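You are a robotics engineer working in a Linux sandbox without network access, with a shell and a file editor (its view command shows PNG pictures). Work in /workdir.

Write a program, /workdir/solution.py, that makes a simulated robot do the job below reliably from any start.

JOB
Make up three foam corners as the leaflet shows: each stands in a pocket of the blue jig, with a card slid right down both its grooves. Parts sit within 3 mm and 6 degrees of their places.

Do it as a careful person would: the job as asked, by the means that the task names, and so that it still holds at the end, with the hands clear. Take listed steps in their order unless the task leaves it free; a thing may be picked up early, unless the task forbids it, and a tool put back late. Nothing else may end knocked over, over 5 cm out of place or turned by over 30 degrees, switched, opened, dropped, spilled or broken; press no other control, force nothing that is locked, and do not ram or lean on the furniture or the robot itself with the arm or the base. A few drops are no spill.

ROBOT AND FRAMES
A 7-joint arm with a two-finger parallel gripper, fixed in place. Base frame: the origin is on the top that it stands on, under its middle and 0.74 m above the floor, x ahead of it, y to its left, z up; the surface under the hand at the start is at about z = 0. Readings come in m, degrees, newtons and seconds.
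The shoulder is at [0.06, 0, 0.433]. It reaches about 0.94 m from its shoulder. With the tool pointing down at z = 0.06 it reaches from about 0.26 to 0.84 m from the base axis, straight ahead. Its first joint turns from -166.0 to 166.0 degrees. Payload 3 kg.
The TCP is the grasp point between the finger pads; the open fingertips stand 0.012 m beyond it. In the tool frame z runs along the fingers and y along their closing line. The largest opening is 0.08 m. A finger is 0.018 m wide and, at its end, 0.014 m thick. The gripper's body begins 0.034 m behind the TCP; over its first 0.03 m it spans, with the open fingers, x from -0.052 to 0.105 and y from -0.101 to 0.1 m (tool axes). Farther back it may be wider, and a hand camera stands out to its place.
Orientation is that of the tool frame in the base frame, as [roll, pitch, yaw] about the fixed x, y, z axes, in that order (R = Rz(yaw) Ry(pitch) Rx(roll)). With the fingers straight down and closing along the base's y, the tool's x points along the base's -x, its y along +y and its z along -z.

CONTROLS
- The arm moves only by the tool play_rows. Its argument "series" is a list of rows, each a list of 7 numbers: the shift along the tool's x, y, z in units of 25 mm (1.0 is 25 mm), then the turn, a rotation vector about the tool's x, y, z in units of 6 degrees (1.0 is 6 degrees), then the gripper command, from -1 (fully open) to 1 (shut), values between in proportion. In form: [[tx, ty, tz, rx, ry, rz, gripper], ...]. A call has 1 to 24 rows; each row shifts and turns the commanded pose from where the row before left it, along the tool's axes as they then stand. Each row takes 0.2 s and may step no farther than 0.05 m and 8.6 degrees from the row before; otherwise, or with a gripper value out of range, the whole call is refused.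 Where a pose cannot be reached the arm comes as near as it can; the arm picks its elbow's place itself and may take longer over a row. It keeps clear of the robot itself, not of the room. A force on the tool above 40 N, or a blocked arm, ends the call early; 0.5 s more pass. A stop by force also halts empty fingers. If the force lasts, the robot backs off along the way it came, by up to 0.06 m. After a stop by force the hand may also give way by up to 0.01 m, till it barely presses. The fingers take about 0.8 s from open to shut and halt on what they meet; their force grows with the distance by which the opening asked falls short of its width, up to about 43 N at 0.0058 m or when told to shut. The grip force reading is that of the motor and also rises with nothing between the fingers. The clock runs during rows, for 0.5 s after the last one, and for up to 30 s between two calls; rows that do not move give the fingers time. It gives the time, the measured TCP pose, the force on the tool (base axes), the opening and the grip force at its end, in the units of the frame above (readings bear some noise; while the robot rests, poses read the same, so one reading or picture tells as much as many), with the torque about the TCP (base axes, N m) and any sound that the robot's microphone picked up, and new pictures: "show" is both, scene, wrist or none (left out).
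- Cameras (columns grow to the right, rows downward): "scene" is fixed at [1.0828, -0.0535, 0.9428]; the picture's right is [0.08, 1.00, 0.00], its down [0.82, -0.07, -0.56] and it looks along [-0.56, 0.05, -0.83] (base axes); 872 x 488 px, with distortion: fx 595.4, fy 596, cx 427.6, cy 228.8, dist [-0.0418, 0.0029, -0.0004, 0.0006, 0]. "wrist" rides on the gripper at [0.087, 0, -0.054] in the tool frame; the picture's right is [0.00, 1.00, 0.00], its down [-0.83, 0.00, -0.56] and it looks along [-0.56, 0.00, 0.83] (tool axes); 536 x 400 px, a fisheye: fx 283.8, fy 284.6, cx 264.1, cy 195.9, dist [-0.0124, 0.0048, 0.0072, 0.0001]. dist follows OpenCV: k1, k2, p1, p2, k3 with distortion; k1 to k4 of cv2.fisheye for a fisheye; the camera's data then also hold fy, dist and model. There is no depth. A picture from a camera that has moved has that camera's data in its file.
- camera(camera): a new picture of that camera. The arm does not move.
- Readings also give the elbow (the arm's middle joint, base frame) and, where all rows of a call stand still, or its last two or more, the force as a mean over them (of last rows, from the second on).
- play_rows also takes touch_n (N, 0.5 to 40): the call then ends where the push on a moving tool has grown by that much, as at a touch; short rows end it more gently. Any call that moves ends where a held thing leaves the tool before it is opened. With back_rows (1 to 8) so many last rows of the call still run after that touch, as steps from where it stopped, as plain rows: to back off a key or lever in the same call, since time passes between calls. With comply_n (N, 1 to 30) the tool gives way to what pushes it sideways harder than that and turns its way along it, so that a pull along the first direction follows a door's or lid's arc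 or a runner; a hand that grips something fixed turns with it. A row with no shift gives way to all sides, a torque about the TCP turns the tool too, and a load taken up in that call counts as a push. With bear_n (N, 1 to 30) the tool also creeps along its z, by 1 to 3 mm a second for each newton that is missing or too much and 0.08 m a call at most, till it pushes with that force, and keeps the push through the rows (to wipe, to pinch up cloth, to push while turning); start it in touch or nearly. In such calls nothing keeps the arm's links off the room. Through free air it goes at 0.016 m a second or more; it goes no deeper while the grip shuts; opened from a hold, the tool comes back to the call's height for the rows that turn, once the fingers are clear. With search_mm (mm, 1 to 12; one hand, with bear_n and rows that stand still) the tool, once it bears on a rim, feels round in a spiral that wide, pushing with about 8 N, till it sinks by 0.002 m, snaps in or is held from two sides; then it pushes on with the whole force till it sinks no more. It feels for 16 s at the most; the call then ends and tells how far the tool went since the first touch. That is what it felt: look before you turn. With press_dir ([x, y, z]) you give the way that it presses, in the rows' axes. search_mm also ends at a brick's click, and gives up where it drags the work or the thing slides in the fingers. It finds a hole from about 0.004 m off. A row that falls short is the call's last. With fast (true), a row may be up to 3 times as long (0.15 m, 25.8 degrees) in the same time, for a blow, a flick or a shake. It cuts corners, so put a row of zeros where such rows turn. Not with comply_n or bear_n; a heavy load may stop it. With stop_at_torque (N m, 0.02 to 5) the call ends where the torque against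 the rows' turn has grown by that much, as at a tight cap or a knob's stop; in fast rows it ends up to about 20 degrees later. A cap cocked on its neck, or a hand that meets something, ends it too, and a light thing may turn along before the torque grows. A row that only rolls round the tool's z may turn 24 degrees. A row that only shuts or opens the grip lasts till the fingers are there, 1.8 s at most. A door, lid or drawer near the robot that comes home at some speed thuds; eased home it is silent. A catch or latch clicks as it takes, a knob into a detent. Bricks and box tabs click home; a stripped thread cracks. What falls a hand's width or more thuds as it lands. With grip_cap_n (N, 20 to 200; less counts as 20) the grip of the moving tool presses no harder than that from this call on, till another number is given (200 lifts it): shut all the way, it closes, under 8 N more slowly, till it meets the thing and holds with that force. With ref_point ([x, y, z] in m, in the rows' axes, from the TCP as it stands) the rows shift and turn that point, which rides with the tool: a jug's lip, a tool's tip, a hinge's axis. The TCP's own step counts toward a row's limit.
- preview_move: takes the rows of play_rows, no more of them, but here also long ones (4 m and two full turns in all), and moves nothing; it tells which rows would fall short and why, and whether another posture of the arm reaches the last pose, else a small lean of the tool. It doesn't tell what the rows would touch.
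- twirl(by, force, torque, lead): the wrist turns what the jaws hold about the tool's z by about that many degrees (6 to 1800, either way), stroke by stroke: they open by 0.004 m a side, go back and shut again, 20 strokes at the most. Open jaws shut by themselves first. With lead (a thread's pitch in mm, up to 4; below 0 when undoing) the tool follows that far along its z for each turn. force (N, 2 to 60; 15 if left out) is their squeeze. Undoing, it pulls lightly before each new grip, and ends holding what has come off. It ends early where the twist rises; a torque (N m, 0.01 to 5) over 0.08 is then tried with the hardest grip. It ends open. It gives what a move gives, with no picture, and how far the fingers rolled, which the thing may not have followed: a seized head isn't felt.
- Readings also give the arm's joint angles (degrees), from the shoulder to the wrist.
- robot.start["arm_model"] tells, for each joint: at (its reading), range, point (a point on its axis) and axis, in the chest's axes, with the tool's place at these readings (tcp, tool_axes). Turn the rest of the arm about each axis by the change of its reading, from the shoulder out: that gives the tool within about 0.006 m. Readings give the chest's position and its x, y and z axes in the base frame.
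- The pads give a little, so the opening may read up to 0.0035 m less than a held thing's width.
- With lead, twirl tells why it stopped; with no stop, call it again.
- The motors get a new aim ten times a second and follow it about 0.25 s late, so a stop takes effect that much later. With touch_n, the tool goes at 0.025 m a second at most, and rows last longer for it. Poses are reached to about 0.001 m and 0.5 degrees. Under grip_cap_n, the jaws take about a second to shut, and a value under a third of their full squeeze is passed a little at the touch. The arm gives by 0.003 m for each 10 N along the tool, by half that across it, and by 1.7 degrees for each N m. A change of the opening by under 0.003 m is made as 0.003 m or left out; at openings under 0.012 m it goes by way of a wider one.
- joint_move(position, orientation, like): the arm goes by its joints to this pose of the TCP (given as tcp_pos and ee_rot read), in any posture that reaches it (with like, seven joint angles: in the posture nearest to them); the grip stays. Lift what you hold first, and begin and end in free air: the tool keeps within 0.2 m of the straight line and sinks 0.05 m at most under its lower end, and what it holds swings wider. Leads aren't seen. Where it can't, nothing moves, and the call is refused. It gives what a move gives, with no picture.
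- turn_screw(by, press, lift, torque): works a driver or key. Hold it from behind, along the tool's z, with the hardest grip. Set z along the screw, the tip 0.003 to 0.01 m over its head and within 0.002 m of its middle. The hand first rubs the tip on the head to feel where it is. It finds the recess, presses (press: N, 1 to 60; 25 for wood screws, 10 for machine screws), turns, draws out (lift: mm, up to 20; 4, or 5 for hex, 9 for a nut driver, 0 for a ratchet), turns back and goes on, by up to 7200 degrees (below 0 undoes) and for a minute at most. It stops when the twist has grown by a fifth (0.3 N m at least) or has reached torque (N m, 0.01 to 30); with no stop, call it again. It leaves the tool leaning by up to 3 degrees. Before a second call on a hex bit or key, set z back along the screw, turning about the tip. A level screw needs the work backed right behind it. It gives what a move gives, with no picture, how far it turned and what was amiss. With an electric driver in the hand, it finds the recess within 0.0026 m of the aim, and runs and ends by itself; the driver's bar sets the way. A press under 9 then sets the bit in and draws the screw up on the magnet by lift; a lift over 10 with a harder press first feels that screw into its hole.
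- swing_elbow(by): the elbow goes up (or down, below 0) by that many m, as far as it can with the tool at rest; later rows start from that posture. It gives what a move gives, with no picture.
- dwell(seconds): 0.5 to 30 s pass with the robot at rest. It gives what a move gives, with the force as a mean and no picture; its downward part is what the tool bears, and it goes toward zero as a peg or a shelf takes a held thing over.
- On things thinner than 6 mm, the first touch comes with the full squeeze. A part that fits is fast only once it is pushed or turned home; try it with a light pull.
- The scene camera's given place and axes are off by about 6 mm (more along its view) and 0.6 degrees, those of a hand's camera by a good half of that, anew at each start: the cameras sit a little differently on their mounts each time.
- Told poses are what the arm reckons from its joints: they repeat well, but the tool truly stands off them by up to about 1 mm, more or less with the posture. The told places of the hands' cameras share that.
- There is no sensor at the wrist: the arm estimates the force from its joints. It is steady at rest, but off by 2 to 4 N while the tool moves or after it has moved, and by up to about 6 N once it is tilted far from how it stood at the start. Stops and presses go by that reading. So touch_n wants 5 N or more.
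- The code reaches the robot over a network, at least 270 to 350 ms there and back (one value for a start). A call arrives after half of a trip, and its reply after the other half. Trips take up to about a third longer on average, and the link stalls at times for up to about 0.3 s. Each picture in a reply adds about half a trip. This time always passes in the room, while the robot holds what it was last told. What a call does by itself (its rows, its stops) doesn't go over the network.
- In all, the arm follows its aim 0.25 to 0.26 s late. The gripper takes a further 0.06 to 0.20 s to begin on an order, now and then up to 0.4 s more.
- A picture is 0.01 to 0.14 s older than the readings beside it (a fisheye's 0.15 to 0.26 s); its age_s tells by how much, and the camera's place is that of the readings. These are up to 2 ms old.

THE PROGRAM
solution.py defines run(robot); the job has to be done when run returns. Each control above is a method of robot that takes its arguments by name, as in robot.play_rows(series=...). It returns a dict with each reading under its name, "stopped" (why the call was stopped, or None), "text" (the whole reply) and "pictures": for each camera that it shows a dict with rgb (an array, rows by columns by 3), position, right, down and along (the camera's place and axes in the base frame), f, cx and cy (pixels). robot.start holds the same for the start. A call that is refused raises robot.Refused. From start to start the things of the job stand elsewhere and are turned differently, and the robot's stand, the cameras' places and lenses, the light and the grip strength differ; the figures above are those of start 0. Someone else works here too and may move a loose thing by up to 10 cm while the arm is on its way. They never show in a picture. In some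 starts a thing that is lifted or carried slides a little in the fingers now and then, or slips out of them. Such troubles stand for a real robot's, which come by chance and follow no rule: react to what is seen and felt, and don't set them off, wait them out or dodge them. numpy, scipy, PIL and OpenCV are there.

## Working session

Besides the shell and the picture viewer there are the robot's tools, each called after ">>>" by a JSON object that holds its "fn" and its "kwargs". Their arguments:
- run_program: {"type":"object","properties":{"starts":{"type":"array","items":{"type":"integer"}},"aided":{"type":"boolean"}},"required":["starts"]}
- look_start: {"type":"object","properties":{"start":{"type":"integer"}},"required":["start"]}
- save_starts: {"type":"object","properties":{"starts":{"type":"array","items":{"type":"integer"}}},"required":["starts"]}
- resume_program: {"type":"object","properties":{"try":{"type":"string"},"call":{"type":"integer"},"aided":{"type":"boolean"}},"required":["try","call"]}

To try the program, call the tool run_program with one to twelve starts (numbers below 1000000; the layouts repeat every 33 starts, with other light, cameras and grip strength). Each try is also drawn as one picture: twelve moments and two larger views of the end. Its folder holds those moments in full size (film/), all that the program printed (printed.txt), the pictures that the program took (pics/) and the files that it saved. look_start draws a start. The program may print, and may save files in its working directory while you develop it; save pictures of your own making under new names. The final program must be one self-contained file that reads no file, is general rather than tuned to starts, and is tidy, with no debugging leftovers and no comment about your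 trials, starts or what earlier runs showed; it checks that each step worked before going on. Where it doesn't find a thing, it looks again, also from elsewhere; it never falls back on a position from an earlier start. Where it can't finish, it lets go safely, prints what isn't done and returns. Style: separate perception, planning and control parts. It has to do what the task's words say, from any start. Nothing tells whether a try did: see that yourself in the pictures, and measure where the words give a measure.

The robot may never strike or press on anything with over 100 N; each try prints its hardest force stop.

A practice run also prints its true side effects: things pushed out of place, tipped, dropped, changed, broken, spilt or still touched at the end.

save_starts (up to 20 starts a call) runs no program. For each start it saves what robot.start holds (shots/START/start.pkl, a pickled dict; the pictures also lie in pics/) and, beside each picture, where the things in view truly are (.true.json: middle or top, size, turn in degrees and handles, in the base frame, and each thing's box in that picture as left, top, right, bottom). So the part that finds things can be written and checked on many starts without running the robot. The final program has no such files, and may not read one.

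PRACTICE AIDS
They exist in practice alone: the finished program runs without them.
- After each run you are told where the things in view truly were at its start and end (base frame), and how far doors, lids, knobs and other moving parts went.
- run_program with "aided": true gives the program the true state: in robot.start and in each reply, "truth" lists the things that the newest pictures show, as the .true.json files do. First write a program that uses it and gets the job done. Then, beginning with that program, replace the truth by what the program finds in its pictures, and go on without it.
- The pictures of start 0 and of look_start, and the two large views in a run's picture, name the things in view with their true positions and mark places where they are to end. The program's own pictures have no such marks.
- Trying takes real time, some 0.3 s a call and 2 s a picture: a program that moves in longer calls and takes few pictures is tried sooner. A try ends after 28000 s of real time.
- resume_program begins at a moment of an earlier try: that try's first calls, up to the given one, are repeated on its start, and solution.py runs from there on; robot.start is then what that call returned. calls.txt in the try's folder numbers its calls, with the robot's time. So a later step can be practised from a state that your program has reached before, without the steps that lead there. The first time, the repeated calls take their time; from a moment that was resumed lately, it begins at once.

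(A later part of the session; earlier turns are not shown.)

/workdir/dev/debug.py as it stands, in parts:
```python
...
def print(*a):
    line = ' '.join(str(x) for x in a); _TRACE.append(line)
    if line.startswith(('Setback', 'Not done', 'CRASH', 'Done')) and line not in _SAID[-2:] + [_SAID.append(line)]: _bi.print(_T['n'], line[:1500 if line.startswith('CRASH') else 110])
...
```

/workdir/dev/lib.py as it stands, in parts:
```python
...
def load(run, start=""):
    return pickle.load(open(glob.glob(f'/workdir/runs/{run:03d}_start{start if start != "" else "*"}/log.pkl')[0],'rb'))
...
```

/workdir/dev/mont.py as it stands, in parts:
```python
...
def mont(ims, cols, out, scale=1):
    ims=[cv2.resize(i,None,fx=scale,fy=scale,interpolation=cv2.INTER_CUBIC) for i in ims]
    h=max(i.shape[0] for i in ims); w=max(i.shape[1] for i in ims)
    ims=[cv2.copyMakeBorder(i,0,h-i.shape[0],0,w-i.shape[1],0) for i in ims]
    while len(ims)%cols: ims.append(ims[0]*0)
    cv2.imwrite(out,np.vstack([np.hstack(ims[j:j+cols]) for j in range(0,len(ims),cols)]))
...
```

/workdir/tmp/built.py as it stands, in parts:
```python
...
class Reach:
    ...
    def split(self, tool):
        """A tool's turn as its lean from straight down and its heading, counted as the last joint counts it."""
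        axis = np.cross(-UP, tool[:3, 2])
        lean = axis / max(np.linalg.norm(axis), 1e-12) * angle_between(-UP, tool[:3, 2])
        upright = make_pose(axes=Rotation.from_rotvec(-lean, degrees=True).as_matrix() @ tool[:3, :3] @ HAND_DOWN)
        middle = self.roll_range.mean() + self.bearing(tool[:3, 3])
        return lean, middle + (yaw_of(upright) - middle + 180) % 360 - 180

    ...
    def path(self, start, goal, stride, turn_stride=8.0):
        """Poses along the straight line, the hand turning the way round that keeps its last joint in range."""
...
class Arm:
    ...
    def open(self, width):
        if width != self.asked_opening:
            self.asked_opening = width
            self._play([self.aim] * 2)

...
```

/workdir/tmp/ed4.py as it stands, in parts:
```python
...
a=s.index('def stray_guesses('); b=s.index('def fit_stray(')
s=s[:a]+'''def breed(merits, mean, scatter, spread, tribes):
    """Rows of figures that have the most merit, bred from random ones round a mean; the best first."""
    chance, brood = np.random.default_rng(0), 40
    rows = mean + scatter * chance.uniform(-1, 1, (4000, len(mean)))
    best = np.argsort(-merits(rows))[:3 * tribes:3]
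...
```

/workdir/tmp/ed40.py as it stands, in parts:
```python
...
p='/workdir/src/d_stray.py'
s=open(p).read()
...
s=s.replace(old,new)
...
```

View /workdir/runs/063_start130/film.png

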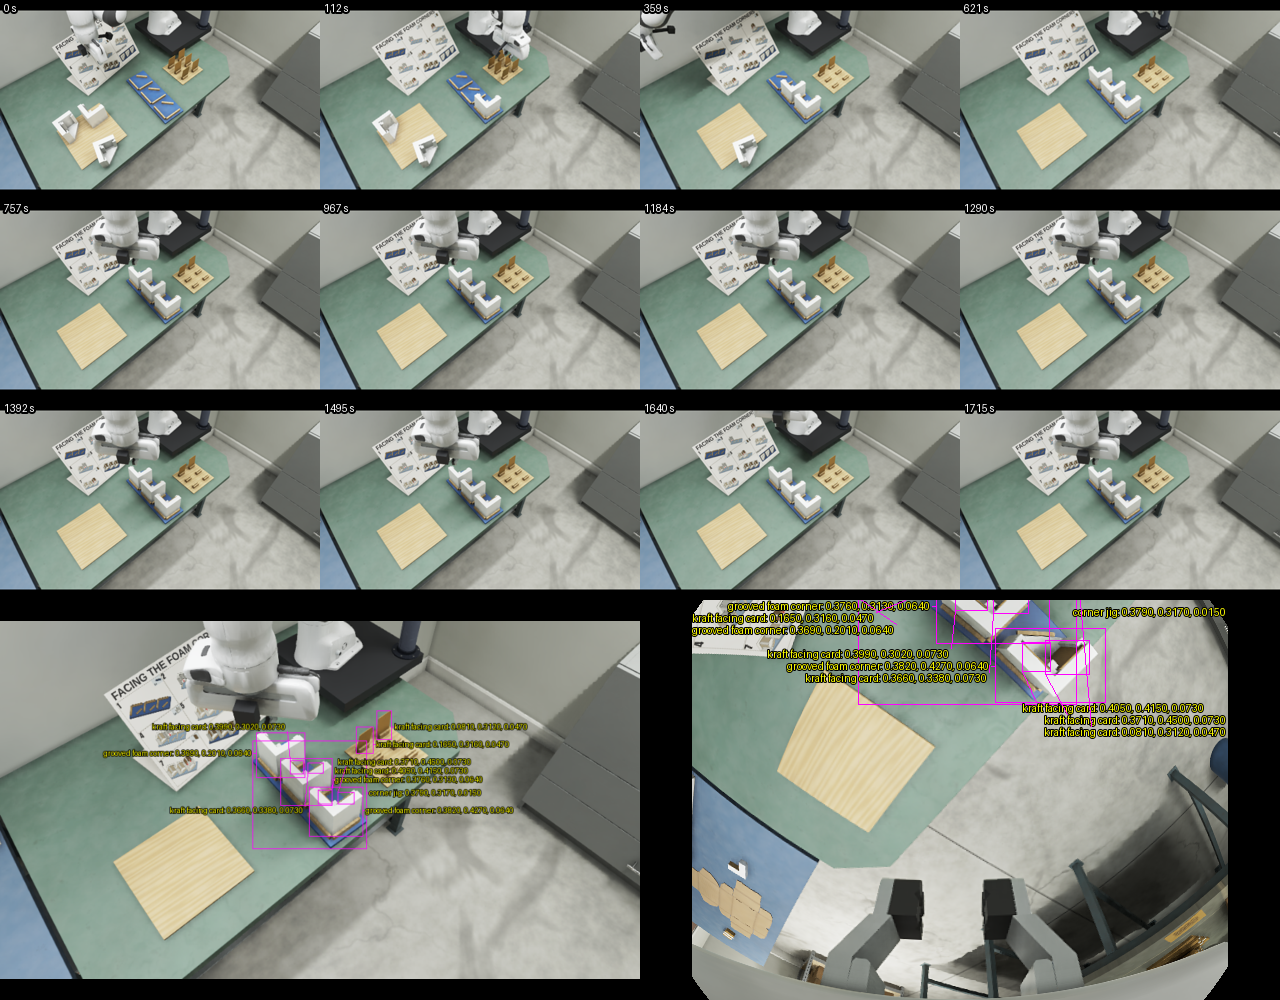

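```bash
cd /workdir; cat src/f_scout.py
```

```text
# ======================================================================================
# Tracking
# ======================================================================================

STRAY_VIEW_HEIGHT = {CARD: 0.21, FOAM: 0.27}
PLACE_TOLERANCE, TURN_TOLERANCE, HEIGHT_TOLERANCE = 2.0 * MM, 3.5, 2.5 * MM  # a little tighter than the job's


class World:
    """What is known of where the things are."""

    def __init__(self):
        self.jig = self.stand = self.stand_home = self.edge = None
        self.obstacles = []  # things that only have to be kept clear of
        self.loose = []  # poses of the corners that stand ready
        self.vacated = []  # poses from which corners were taken
        self.seated = {}  # the pose of the corner in each filled pocket
        self.stocked = set(range(len(SLOTS)))  # slots that hold a card
        self.awkward = []  # slots, once for each time that a card couldn't be stood upright in them
        self.faced = set()  # pairs (pocket, groove) that hold a card
        self.strays = []  # fallen parts that have been found
        self.lost_at = {FOAM: [], CARD: []}  # where such parts were last known to be

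    def things(self, *but):
        """The known things as (shape, pose), without those at the given poses."""
        things = [(JIG, self.jig), (STAND, self.stand)]
        things += [(FOAM, pose) for pose in [*self.loose, *self.seated.values()]]
        things += [(CARD, self.seated[pocket] @ GROOVES[groove]) for pocket, groove in self.faced]
        things += self.strays + self.obstacles
        things += [] if self.stand is None else cards_in(self.stand, self.stocked)
        return [(solid, pose) for solid, pose in things if pose is not None and all(pose is not b for b in but)]

    def apart_from_stand(self):
        """The known things without the stand and the cards."""
        return [thing for thing in self.things(self.stand) if thing[0] is not CARD]

    def jig_load(self):
        return [(FOAM, POCKETS[pocket]) for pocket in self.seated]

    def empty_slots(self):
        return set(range(len(SLOTS))) - self.stocked

    def astray(self, solid):
        """How many cards or corners are neither in the jig nor ready to be picked up."""
        if solid is CARD:
            return len(SLOTS) - len(self.stocked) - len(self.faced)
        return len(POCKETS) - len(self.loose) - len(self.seated)

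    def lying(self, solid):
        return [pose for other, pose in self.strays if other is solid]

    def missing(self, solid):
        """Whether such a part is astray and hasn't been found."""
        return self.astray(solid) > len(self.lying(solid))

    def note(self, solid, pose):
        """Remember where a card or corner lies that is in neither the jig nor the stand."""
        if solid is FOAM and tilt_of(pose) < STANDING:
            self.loose.append(pose)
        else:
            self.strays.append((solid, pose))
            self.lost_at[solid].append(pose)

    def forget(self, pose):
        self.loose = [other for other in self.loose if other is not pose]
        self.strays = [stray for stray in self.strays if stray[1] is not pose]

    def lose(self, solid, pose, shift=0.0):
        """Note that a card or corner isn't where it was taken to be, and has to be looked for round there."""
        self.forget(pose)
        self.lost_at[solid].append(shifted(pose, shift))

    def places_to_search(self, solid):
        """Places that lie well apart: where such a thing was lost, the latest first, and then the landmarks."""
        places = []
        for place in [*self.lost_at[solid][::-1], self.stand, *self.seated.values(), *self.landmarks()]:
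            if all(np.linalg.norm((place - other)[:2, 3]) > 0.12 for other in places):
                places.append(place)
        return places

    def faced_at(self, pocket):
        return {pair for pair in self.faced if pair[0] == pocket}

    def seat(self, pocket):
        return self.jig @ POCKETS[pocket]

    def landmarks(self):
        return [pose for pose in (self.jig, self.stand, *self.loose, *self.vacated) if pose is not None]


class Scout:
    """Moves the hand's camera about to find the things, and notes them in the world."""

    def __init__(self, arm, reach, eyes, world):
        self.arm, self.reach, self.eyes, self.world = arm, reach, eyes, world

    def look_at(self, pose, swing=0, height=SEARCH_HEIGHT, slope=60):
        """A view of a place, along the line from the robot turned by the swing."""
        heading = self.reach.bearing(pose[:3, 3]) + swing
        tool = viewpoint(self.reach, self.eyes.mount, pose[:3, 3], heading, height, slope)
        if height < SEARCH_HEIGHT and gap(whole_hand(tool, self.arm.opening), self.world.obstacles) < 0:
            return self.look_at(pose, swing, SEARCH_HEIGHT, slope)
        self.arm.travel(tool, height)
        return self.eyes.wrist()

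    def overviews(self):
        """Views of the whole table from both cameras, with the arm at one place after another."""
        known = self.world.landmarks() or [self.arm.tool]
        middle = np.mean([self.reach.bearing(pose[:3, 3]) for pose in known])
        for bearing, radius in ((0, 0.6), (35, 0.45), (-35, 0.65), (0, 0.8)):
            place = make_pose(self.reach.shoulder * [1, 1, 0] + turn(UP, middle + bearing)[:, 0] * radius)
            yield self.look_at(place, height=0.42)
            yield self.eyes.scene()

    def seek(self, find, hints, name):
        """Look at each hint, then at whatever the views from elsewhere suggest, till the thing shows clearly."""
        suggested = (pose for view in self.overviews() for pose, merit in find(view, WORKSPACE)[:2] if merit > POSSIBLE)
        tried = []
        for hint in itertools.chain(hints, suggested):
            looks = sum(apart(hint, other)[0] < 0.05 for other in tried)
            if looks < 3 and self.reach.radius(hint) < 1.0:
                tried.append(hint)
                view = self.look_at(hint, (0, 70, -70)[looks])
                clear = [pose for pose, merit in find(view, around(hint, 0.25))
                         if merit > (LIKELY if looks == 2 else SURE)]
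                if clear:
                    return clear, view
        raise Trouble(f"{name} is nowhere to be seen")

    def survey(self):
        """Find the jig, learn from it how the hand's camera sits, and find the stand and the corners."""
        first = self.eyes.scene()
        self.arm.move(at_height(self.arm.aim, max(self.arm.aim[2, 3], SEARCH_HEIGHT)))
        (rough, *_), view = self.seek(self.jigs, [pose for pose, _ in self.jigs(first, WORKSPACE)[:1]], "the jig")
        self.mark_leaflet(itertools.chain([first, view], self.overviews()), rough)
        views, sightings = [], []
        for swing, height in ((-60, 0.26), (20, 0.19), (100, 0.26), (170, 0.19), (-20, 0.26), (60, 0.19)):
            if len(views) < 4:
                axes = turn(UP, self.reach.bearing(rough[:3, 3]) + swing) @ HAND_DOWN
                self.arm.travel(self.reach.kept_out(make_pose([*rough[:2, 3], height], axes)))
                view = self.eyes.wrist()
                for jig, merit in self.jigs(view, around(rough, 0.25))[:1]:
                    if merit > SURE and all(apart(jig, other)[0] < 0.025 for other in sightings[-1:]):
                        views, sightings = views + [view], sightings + [jig]
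                    elif merit > SURE:
                        views, sightings, rough = [view], [jig], jig
        if len(views) < 3:
            raise Trouble("the jig doesn't show from enough sides")
        self.world.jig = self.eyes.calibrate(views, sightings)
        self.world.loose = [pose for pose, merit in self.corners(first, WORKSPACE) if merit > SURE][:len(POCKETS)]
        view = self.find_stand([pose for pose, merit in self.stands(first, WORKSPACE)[:1] if merit > POSSIBLE])
        self.world.stand_home = self.world.stand
        away = away_from_robot(self.reach, self.world.stand)
        self.find_edge(view, make_pose(self.world.stand[:3, 3], np.c_[np.cross(away, UP), away, UP]))

    def mark_leaflet(self, views, jig):
        """Note the leaflet as an obstacle, from the first view that shows it."""
        for view in views:
            leaflet, merit = find_leaflet(view, jig)
            if merit > SURE:
                self.world.obstacles[:] = [(LEAFLET_BERTH, leaflet)]
                return

    def find_edge(self, view, start):
        """Find the table's edge along the y of a pose on the table."""
        for swing in (0, 60, -60, None):
            edge = table_edge(view, start, self.world.things())
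            if edge is not None:
                self.world.edge = edge
                return
            if swing is not None:
                view = self.look_at(start @ make_pose((0, 0.15, 0)), swing)
        raise Trouble("the table's edge doesn't show")

    def jigs(self, view, area):
        return find_things(view, JIGS, area, tries=6 if area is WORKSPACE else 2, load=self.world.jig_load())

    def stands(self, view, area):
        cards = cards_in(np.eye(4), self.world.stocked)
        return find_things(view, STANDS, area, self.world.apart_from_stand(), load=cards)

    def corners(self, view, area):
        return find_things(view, FOAMS, area, self.world.things(*self.world.loose), 16 if area is WORKSPACE else 10)

    def find_stand(self, hints):
        """Find the stand, turned so that its slots keep their numbers; gives the view that shows it."""
        found, view = self.seek(self.stands, hints, "the card stand")
        before, stand = self.world.stand, levelled(found[0])
        if before is not None and apart(before, stand)[1] > 90:
            stand = stand @ level_pose(0, 0, 0, 180)
        self.world.stand = stand
        return view

    def find_jig(self):
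        """Find the jig anew, and let the corners in it follow."""
        world = self.world
        jig = levelled(self.seek(self.jigs, [world.jig], "the jig")[0][0])
        world.seated = {pocket: jig @ inverse(world.jig) @ foam for pocket, foam in world.seated.items()}
        world.jig = jig

    def standing_corners(self):
        """Find loose corners that stand upright; gives those just seen, the nearest first."""
        world = self.world
        try:
            found, _ = self.seek(self.corners, sorted(world.loose, key=self.reach.radius), "a loose corner")
        except Trouble:
            for foam in world.loose:
                world.lose(FOAM, foam)
            return []
        unseen = [pose for pose in world.loose if all(apart(pose, other)[0] > 0.12 for other in found)]
        world.loose = (found + unseen)[:len(POCKETS) - len(world.seated)]
        return sorted(found[:len(world.loose)], key=self.reach.radius)

    def find_corners(self):
        """Find loose corners one after another: one that was lost, those that stand, then any that lie elsewhere."""
        world = self.world
        for place in world.lost_at[FOAM][-1:]:
            if world.astray(FOAM) and (foam := self.find_astray(FOAM, place)) is not None:
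                yield foam
        if world.loose or world.missing(FOAM):
            yield from self.standing_corners()
        for place in world.places_to_search(FOAM):
            likely = world.missing(FOAM) or any(apart(place, foam)[0] < 0.12 for foam in world.lying(FOAM))
            if likely and (foam := self.find_astray(FOAM, place)) is not None:
                yield foam

    def review(self, views, place):
        """Check the stand and the loose parts near a place where something fell; forget parts that aren't there."""
        world = self.world
        if apart(place, world.stand)[0] < 0.2:
            sightings = (self.confirm(view, STAND, world.stand, doubts(4, 0.5, 0.1, 3)) for view in views)
            if (stand := next((pose for pose in sightings if pose is not None), None)) is None:
                self.find_stand([world.stand])
            else:
                world.stand = stand
        for solid, pose in [(FOAM, foam) for foam in world.loose] + world.strays:
            if apart(place, pose)[0] < 0.2:
                world.forget(pose)
                seen, merit, _ = fit_stray(views, solid, pose, world.things())
                if merit > LIKELY:
                    world.note(solid, seen)

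    def find_astray(self, solid, place):
        """Look round a place, from more and more sides, for a stray card or corner; None if none shows."""
        world, views = self.world, []
        place = level_pose(*transform(place, solid.middle)[:2], 0.02)
        nearness = 0.03 if world.missing(solid) else 0.25
        known = [(np.linalg.norm((transform(pose, solid.middle) - place[:3, 3])[:2]), pose)
                 for pose in world.lying(solid)]
        for distance, pose in sorted(known, key=lambda pair: pair[0])[:1]:
            if distance < nearness:
                world.forget(pose)
        for swing in (0, 80, -80, 160, -130, 40):
            views.append(self.look_at(place, swing, STRAY_VIEW_HEIGHT[solid]))
            if len(views) == 3:
                self.review(views, place)
            if len(views) >= 3:
                pose, merit = find_stray(views, solid, around(place, 0.2), world.things())
                if merit > (CERTAIN if solid is FOAM else SURE):
                    break
                if merit > POSSIBLE:
                    place = level_pose(*transform(pose, solid.middle)[:2], 0.02)
        if merit < LIKELY:
            return None
        world.note(solid, pose)
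        world.edge = world.edge.extended(views, pose, world.things())
        return pose

    def confirm(self, view, solid, pose, doubt, held=(), least=LIKELY):
        """The pose of a known thing as a view shows it; None if it isn't there."""
        others, guess = [*self.world.things(pose), *held], pose if solid is FOAM else levelled(pose)
        stages = [(doubt, slide_ranges(2 * doubt[0] / MM, 4)), (doubt * [3, 3, 1, 1, 1, 3], slide_ranges(24, 11, 2.2))]
        pose, merit = locate_by_stages(view, solid, guess, stages, CLEAR, others)
        return pose if merit > least else None

    def inspect(self, pocket):
        """Look into a seated corner; gives its offset from its place and how far each card in it stands proud."""
        world = self.world
        foam = world.seated[pocket]
        facing = yaw_of(foam) + 135 - self.reach.bearing(foam[:3, 3])
        for aside in (0, 25, -25):
            view = self.look_at(shifted(foam, 0.05 * UP), facing + aside, TRAVEL_HEIGHT, 50)
            jig = self.confirm(view, JIG, world.jig, doubts(3, 1, 0.2, 1), least=POSSIBLE)
            if jig is None:
                self.find_jig()
                raise Trouble("the jig wasn't where it had been")
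            world.jig, seat = jig, jig @ POCKETS[pocket]
            foam = world.seated[pocket] = seat @ levelled(inverse(seat) @ foam)
            seen = self.confirm(view, FOAM, foam, doubts(3, 0.2, 0.1, 3))
            if seen is None:
                continue
            offset = step_between(seat, seen)
            prouds = {groove: card_stands_proud(view, seen, groove) if groove_shows(view, seen, groove)
                      else 0.0 if (pocket, groove) in world.faced else None for groove in range(len(GROOVES))}
            faced = {(pocket, groove) for groove, proud in prouds.items()
                     if proud is not None and (abs(proud) < HEIGHT_TOLERANCE or (pocket, groove) in world.faced)}
            if np.abs(offset[:2]).max() < 7 * MM and (faced == world.faced_at(pocket) or aside < 0):
                world.seated[pocket], world.faced = seen, world.faced - world.faced_at(pocket) | faced
                return offset, {groove: prouds[groove] for _, groove in faced}
        world.faced -= world.faced_at(pocket)
        world.lose(FOAM, world.seated.pop(pocket))
        raise Trouble("the corner doesn't stand in its pocket")
```

```bash
cd /workdir; python3 - <<'EOF'
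import glob, json, cv2, numpy as np, sys
sys.path.insert(0,'dev'); from mont import mont
fs = sorted(glob.glob('runs/063_start130/pics/*_wrist.png'))
print(len(fs)); j = json.load(open(fs[5].replace('.png', '.json'))); print(j.keys())
sel = []
for f in fs:
    j = json.load(open(f.replace('.png', '.json'))); p = np.array(j['position']); a = np.array(j['along']); hit = p - a * p[2] / a[2]
    if np.linalg.norm(hit[:2] - [0.12, 0.35]) < 0.16: sel.append(f)
print([s.split('/')[-1][:3] for s in sel])
ims = []
for f in sel[:12]:
    im = cv2.imread(f); cv2.putText(im, f.split('/')[-1][:3], (4, 16), 0, .6, (0, 255, 255), 2); ims.append(cv2.resize(im, None, fx=.8, fy=.8))
mont(ims, 4, 'tmp/a.png')
EOF
sed -n '/^class Kind/,/^def find_leaflet/p' src/c_find.py | head -90
```

```text
162
dict_keys(['position', 'right', 'down', 'along', 'f', 'cx', 'cy', 'fy', 'dist', 'model', 'age_s'])
['024', '060', '087', '142', '168', '178', '211', '245', '249', '255', '258', '276', '279', '287', '291', '306', '309', '317', '320', '335', '339', '344', '347', '364', '367', '374', '380', '392', '395', '402', '405', '426', '430', '435', '443', '456', '460', '465', '468', '486', '489', '494', '497', '512', '516', '523', '527', '541', '544', '549', '552', '570', '574', '579', '582']
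class Kind:
    """How a kind of thing is looked for: by the outline of its main face, of one colour, at one height."""

    def __init__(self, solid, colour, outline, level, foot, yaws, lean):
        self.solid, self.colour, self.outline = solid, colour, np.array(outline) * MM
        self.level, self.foot, self.yaws, self.lean = level * MM, foot * MM, yaws, lean


def rectangle(length, width):
    return [(-length / 2, -width / 2), (length / 2, -width / 2), (length / 2, width / 2), (-length / 2, width / 2)]


FOAMS = Kind(FOAM, "white", [(-45, -45), (-25, -45), (-25, 25), (45, 25), (45, 45), (-45, 45)],
             105, 5, range(0, 360, 6), 3.0)
JIGS = Kind(JIG, "blue", rectangle(345, 120), 14, 0, range(0, 180, 3), 0.1)
STANDS = Kind(STAND, "wood", rectangle(170, 170), 6, 0, range(0, 90, 4), 0.1)


def plan_pixels(view, level, area, cell):
    """The pixels of a grid on a level plane, and which of them the picture covers."""
    xs, ys = (np.arange(area[0][i], area[1][i], cell) for i in (0, 1))
    pixels = view.project(np.dstack([*np.meshgrid(xs, ys), np.full((len(ys), len(xs)), level)]))
    return pixels, view.frames(pixels, 2)


def outline_candidates(view, kind, area, count):
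    """Poses where the kind's colour fills its outline and an edge runs round it, the best first."""
    cell = 3 * MM
    half = int(np.linalg.norm(kind.outline, axis=1).max() / cell) + 6
    pixels, covered = plan_pixels(view, kind.level, area, cell)
    colour = np.pad(view.sample(view.colour(kind.colour), pixels) * covered, half).astype(np.float32)
    flat = view.sample(view.image, pixels)
    dx, dy = (np.pad(cv2.Sobel(flat, cv2.CV_32F, *order, scale=1 / 8) * covered[..., None],
                     ((half, half), (half, half), (0, 0))) for order in ((1, 0), (0, 1)))
    xx, xy, yy = (dx * dx).sum(axis=2), (dx * dy).sum(axis=2), (dy * dy).sum(axis=2)
    best, turns = np.zeros(covered.shape, np.float32), np.zeros(covered.shape)

    def mean_under(image, mask):
        return cv2.matchTemplate(image, (mask / mask.sum()).astype(np.float32), cv2.TM_CCORR)

    for yaw in kind.yaws:
        corners = np.round((kind.outline @ turn(UP, yaw)[:2, :2].T / cell + half) * 16).astype(np.int32)
        inside, *lines = np.zeros((3, 2 * half + 1, 2 * half + 1), np.uint8)
        cv2.fillPoly(inside, [corners], 1, shift=4)
        for i, (a, b) in enumerate(zip(corners, np.roll(corners, -1, axis=0))):
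            cv2.line(lines[i % 2], a.tolist(), b.tolist(), 1, shift=4)
        c, s = float(np.cos(np.radians(yaw))), float(np.sin(np.radians(yaw)))
        slopes = [np.sqrt(np.abs(a * a * xx + 2 * a * b * xy + b * b * yy)) for a, b in ((-s, c), (c, s))]
        edges = 0
        for line, across, along in zip(lines, slopes, slopes[::-1]):
            strength = np.maximum(across - 1.2 * along - 1, 0)
            edges = edges + mean_under(cv2.GaussianBlur(strength / (strength + 5), (0, 0), 0.8), line) / 2
        filled = mean_under(colour, cv2.erode(inside, np.ones((3, 3), np.uint8)))
        if kind.solid is not FOAM:
            edges = edges + 0.4 * (filled - mean_under(colour, cv2.dilate(inside, np.ones((9, 9), np.uint8)) - inside))
        score = edges * ramp(filled, 0.1, 0.7)
        turns[score > best] = yaw
        best = np.maximum(best, score)
    found = []
    while len(found) < count and best.max() > 0.1:
        row, column = np.unravel_index(best.argmax(), best.shape)
        found.append(level_pose(area[0][0] + column * cell, area[0][1] + row * cell, kind.foot, turns[row, column]))
        cv2.circle(best, (int(column), int(row)), 8, 0, -1)
    return found


def stands_on_table(view, solid, pose):
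    """Whether table or board shows round a thing's foot."""
    radius = np.abs(solid.corners[:, :2]).max(axis=0) * 1.15 + 20 * MM
    angles = np.radians(np.arange(0, 360, 10))
    ring = np.clip(np.c_[np.cos(angles), np.sin(angles)] * 1.3, -1, 1) * radius
    points = transform(pose, np.c_[ring, np.zeros(len(ring))])
    pixels = view.project(points[view.sees(points, [(solid, pose)])])
    return np.sum(view.sample(view.colour("table") + view.colour("wood"), pixels)) > max(0.25 * len(pixels), 3)


def cards_show(view, stand, load, others=()):
    """From 0 to 1: how much kraft shows where the cards of a stand would be."""
    cards = placed(stand, load)
    shares, counts = np.array([colour_support(view, *card, [*others, (STAND, stand), *cards[:i], *cards[i + 1:]])
                               for i, card in enumerate(cards)]).T
    return ramp((shares @ counts + 8) / (counts.sum() + 10), -0.1, 0.75)


def find_things(view, kind, area=WORKSPACE, others=(), tries=6, load=()):
    """Things of a kind that stand upright within an area: (pose, likeness), the best first.

    The load is what such a thing carries, as (shape, pose in its frame).
    """
    height_doubt = 2.0 if view.calibrated else 8.0
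```

View /workdir/tmp/a.png

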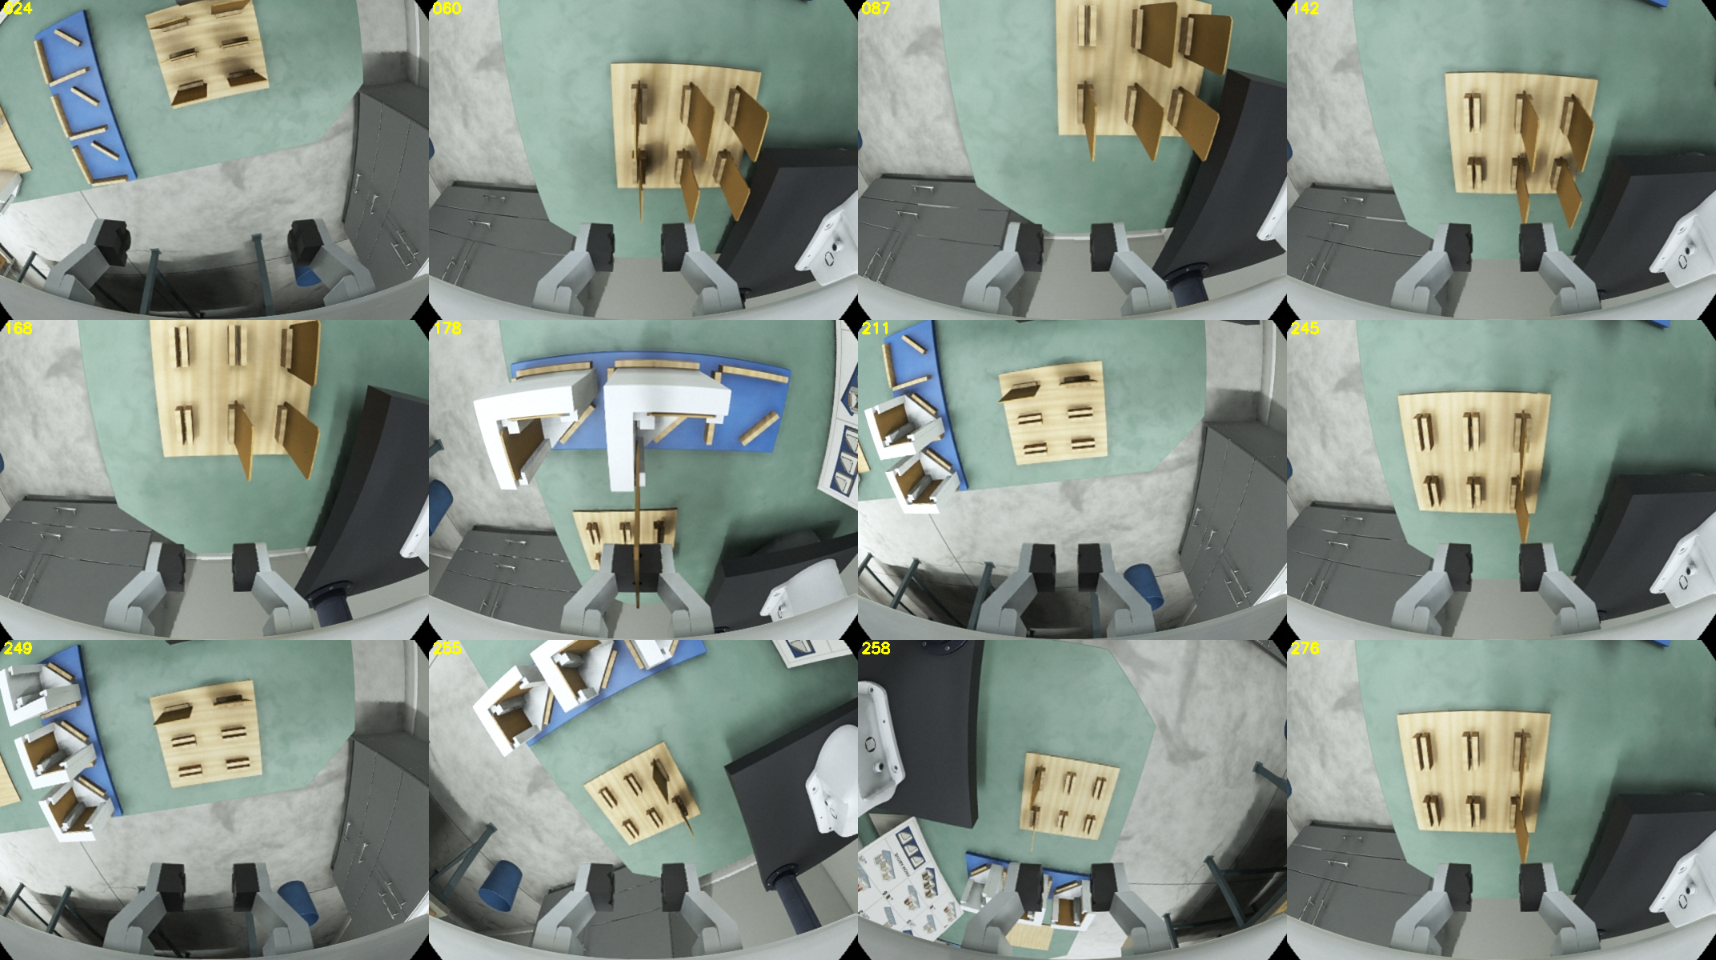

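```bash
cd /workdir; dev/build.sh; sed -n '/^def find_things/,/^def [a-z_]*leaflet/p' src/c_find.py | head -40; python3 - <<'EOF'
import glob, json, cv2, numpy as np, sys
sys.path.insert(0,'dev'); from mont import mont
fs = [f for f in sorted(glob.glob('runs/063_start130/pics/*.png')) if 186 <= int(f.split('/')[-1][:3]) <= 243]
ims = []
for f in fs[:20]:
    im = cv2.resize(cv2.imread(f), (380, 284)); cv2.putText(im, f.split('/')[-1][:3], (4, 16), 0, .6, (0, 255, 255), 2); ims.append(im)
mont(ims, 5, 'tmp/a.png')
EOF
```

```text
3015 solution.py
def find_things(view, kind, area=WORKSPACE, others=(), tries=6, load=()):
    """Things of a kind that stand upright within an area: (pose, likeness), the best first.

    The load is what such a thing carries, as (shape, pose in its frame).
    """
    height_doubt = 2.0 if view.calibrated else 8.0
    doubt = doubts(10, height_doubt, max(kind.lean, height_doubt / 8), 6)
    found = []
    for candidate in outline_candidates(view, kind, area, tries):
        if kind is FOAMS and any(apart(candidate, pose)[0] < 0.06 and merit > 0.7 for pose, merit in found):
            continue
        for yaw in {JIG: (0, 180), STAND: (0, 90, 180, 270)}.get(kind.solid, (0,)):
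            guess = candidate @ level_pose(0, 0, 0, yaw)
            if stands_on_table(view, kind.solid, guess):
                pose, merit = locate(view, kind.solid, guess, doubt, [*others, *placed(guess, load)],
                                     slide_ranges(9, 6, 2.2))
                found.append((pose, merit * (cards_show(view, pose, load, others) if kind is STANDS and load else 1)))
    kept = []
    for pose, merit in sorted(found, key=lambda item: -item[1]):
        better = [(kind.solid, other) for other, _ in kept]
        if gap([(kind.solid, pose)], [*better, *others]) > -8 * MM:
            kept.append((pose, likeness(view, FOAM, pose, [*others, *better]) if kind is FOAMS else merit))
    return sorted(kept, key=lambda item: -item[1])


# ---- The table's edge ----------------------------------------------------------------

def table_outline(view):
    """Points all round the part of the table that a view shows."""
    cell = 6 * MM
    pixels, covered = plan_pixels(view, 0, WORKSPACE, cell)
    green = np.uint8(view.sample(view.colour("table"), pixels) * covered > 0.5)
    green = cv2.morphologyEx(green, cv2.MORPH_OPEN, np.ones((5, 5), np.uint8))
    _, patches, measures, _ = cv2.connectedComponentsWithStats(green)
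    green[measures[patches, cv2.CC_STAT_AREA] < 120] = 0
    if not green.any():
        return np.zeros((0, 3))
    cv2.fillConvexPoly(green, cv2.convexHull(cv2.findNonZero(green)), 1)
    cells = cv2.findContours(green, cv2.RETR_EXTERNAL, cv2.CHAIN_APPROX_NONE)[0][0][:, 0]
    return np.c_[WORKSPACE[0] + cells * cell, np.zeros(len(cells))]
```

View /workdir/tmp/a.png

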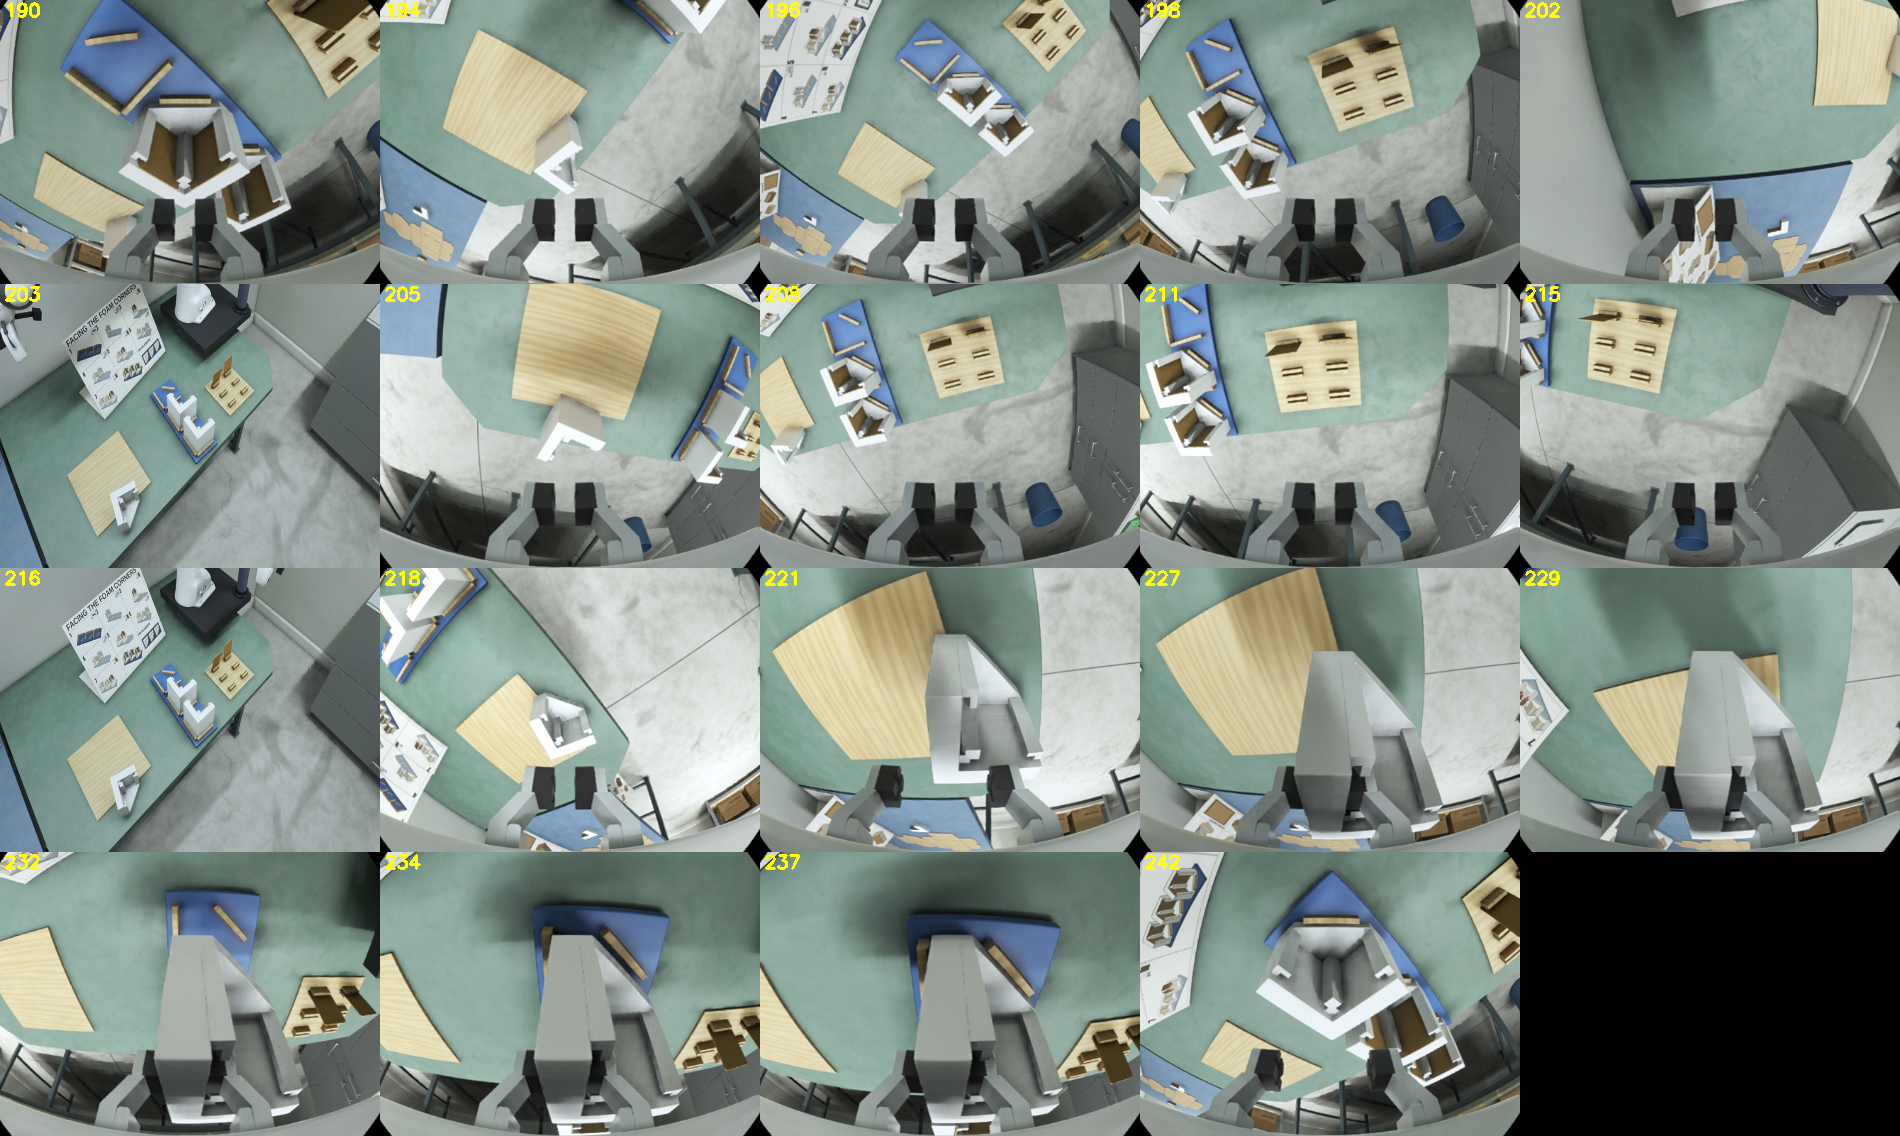

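>>> {"fn": "run_program", "kwargs": {"starts": [130], "aided": true}}

```text
start 130: the program ran to its end; ended at 1699 s after 551 calls; force stops 0; side effects: none; picture: runs/064_start130/film.png
truly, at the start (base frame, m): corner jig middle [0.379, 0.317, 0.015], turned -93.0 degrees; grooved foam corner middle [0.808, 0.225, 0.056], turned -176.0 degrees; kraft facing card middle [0.167, 0.344, 0.047], turned 180.0 degrees; kraft facing card middle [0.167, 0.285, 0.047], turned 180.0 degrees; grooved foam corner middle [0.682, 0.227, 0.056], turned -88.0 degrees; kraft facing card middle [0.167, 0.234, 0.047], turned 180.0 degrees; kraft facing card middle [0.083, 0.34, 0.047], turned 180.0 degrees; grooved foam corner middle [0.738, 0.436, 0.054], turned 165.0 degrees; kraft facing card middle [0.083, 0.285, 0.047], turned 180.0 degrees; kraft facing card middle [0.083, 0.23, 0.047], turned 180.0 degrees; corner leaflet middle [0.453, -0.047, 0.133], turned -170.0 degrees; corner board middle [0.745, 0.287, 0.003], turned 180.0 degrees
truly, at the end (base frame, m): corner jig middle [0.379, 0.317, 0.015], turned -93.0 degrees; grooved foam corner middle [0.375, 0.314, 0.064], turned -92.0 degrees; kraft facing card middle [0.405, 0.416, 0.073], turned 87.0 degrees; kraft facing card middle [0.399, 0.303, 0.073], turned 87.0 degrees; grooved foam corner middle [0.381, 0.427, 0.064], turned -93.0 degrees; kraft facing card middle [0.164, 0.315, 0.047], turned 179.0 degrees; kraft facing card middle [0.371, 0.451, 0.073], turned 177.0 degrees; grooved foam corner middle [0.37, 0.202, 0.064], turned -93.0 degrees; kraft facing card middle [0.365, 0.338, 0.073], turned 177.0 degrees; kraft facing card middle [0.081, 0.312, 0.047], turned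 179.0 degrees
221 Setback: the card stand is nowhere to be seen.
551 Not done: the corner in pocket 3 isn't made up.
```

```bash
cd /workdir; awk '/^1(6[5-9]|[7-9][0-9]) /{p=1} /^213 /{p=0} p' runs/064_start130/trace.txt | grep -E "VIEW|find|locate|stray|Done|Setback|OFFSET" | cut -c1-150 | head -70
```

```text
   VIEW 39 wrist
   find grooved foam corner (1016.7 -163.4 4.9 y90.4 t0.3) merit 0.31  err [ 278.8 -599.1    0.9] -74.6 1.2s
   VIEW 40 wrist
   find grooved foam corner (112.8 359.1 5.1 y-0.9 t0.7) merit 0.51  err [-262.6   44.7   -8.9] -88.9 1.2s
   VIEW 41 scene
   find grooved foam corner (745.4 441.8 7.8 y165.3 t1.7) merit 0.78  err [6.2 6.5 3.8] 0.3 3.4s
   find grooved foam corner (-151.4 281.8 4.9 y95.5 t1.9) merit 0.35  err [-527.6  -31.    -9.1] 7.5 3.4s
   VIEW 42 wrist
   find grooved foam corner (737.2 430.8 4.8 y165.0 t5.1) merit 0.91  err [-0.7 -0.8  0.6] -0.0 0.9s
   VIEW 43 wrist
   locate grooved foam corner (738.4 431.4 4.1 y165.2 t5.5) merit 0.88 moved [-1.  -0.9 -0.7] [0.4 0.3 0.2]  err [ 0.3  0.2 -0.2] 0.2
   VIEW 44 wrist
   locate grooved foam corner (738.8 430.9 60.5 y164.8 t5.2) merit 0.77 moved [ 0.8 -0.1 -0.9] [-0.1 -1.  -0.3]  err [ 2.4 -1.5 -1.7] -0.2
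   VIEW 45 wrist
   locate grooved foam corner (634.4 371.3 60.7 y164.8 t5.2) merit 0.77 moved [-0.1  0.   0. ] [-0.  0. -0.]  err [ 1.9 -1.1 -1.5] -0.2
   VIEW 46 wrist
   locate grooved foam corner (370.5 201.7 125.6 y-92.8 t0.1) merit 0.78 moved [-0.1  0.2 -0.4] [ 0.2 -0.1  0.1]  err [ 0.6  1.7 -1.4] 0.2
   locate corner jig (379.7 317.4 -0.3 y-93.2 t0.0) merit 0.83 moved [ 0.1 -0.  -0.3] [ 0.   0.  -0.3]  err [ 0.7  0.3 -0.3] -0.2
   VIEW 47 wrist
   locate grooved foam corner (369.0 201.8 37.9 y-93.2 t0.2) merit 0.81 moved [ 0.1 -0.   0.2] [-0.  -0.1  0. ]  err [ 0.2  1.8 -1.1] -0.2
   locate corner jig (379.2 317.7 -0.1 y-93.2 t0.0) merit 0.82 moved [-0.3 -0.5 -0.1] [0. 0. 0.]  err [ 0.2  0.7 -0.1] -0.2
   VIEW 48 wrist
   locate grooved foam corner (369.4 201.5 13.8 y-93.1 t0.2) merit 0.80 moved [ 0.1 -0.  -0.1] [-0.  -0.1  0.1]  err [ 0.6  1.6 -2.2] -0.1
   VIEW 49 wrist
   locate corner jig (379.7 317.6 -0.9 y-93.0 t0.1) merit 0.79 moved [ 0.1  0.5 -0.9] [0.1 0.1 0.2]  err [ 0.7  0.6 -0.9] 0.0
   locate corner jig (379.7 317.6 -0.9 y-93.0 t0.1) merit 0.79 moved [ 0.   0.5 -0.9] [0.1 0.1 0.2]  err [ 0.7  0.6 -0.9] 0.0
   locate grooved foam corner (369.7 201.0 13.3 y-92.8 t0.1) merit 0.88 moved [0.5 0.3 0.3] [-0.  -0.   0.3]  err [ 0.7 -0.1 -0.7] 0.2
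   OFFSET 2 [ 0.9 -0.8  0.3] [-0.  -0.   0.1] {}
   VIEW 50 wrist
   locate card stand (123.2 368.8 -0.2 y-0.7 t0.0) merit 0.43 moved [-1.1 -0.7 -0.2] [-0.   0.  -1.3]  err [ 0.2 -0.2 -0.2] 0.3
   locate card stand (123.2 368.8 -0.2 y-0.7 t0.0) merit 0.43 moved [-1.1 -0.7 -0.2] [-0.   0.  -1.3]  err [ 0.2 -0.2 -0.2] 0.3
   VIEW 51 wrist
   VIEW 52 wrist
   VIEW 53 scene
   find card stand (125.6 369.1 -1.6 y-1.0 t0.2) merit 0.80  4.9s
   find card stand (124.2 357.0 -3.0 y-1.2 t0.2) merit 0.41  4.9s
   VIEW 54 wrist
   VIEW 55 wrist
   VIEW 56 wrist
```

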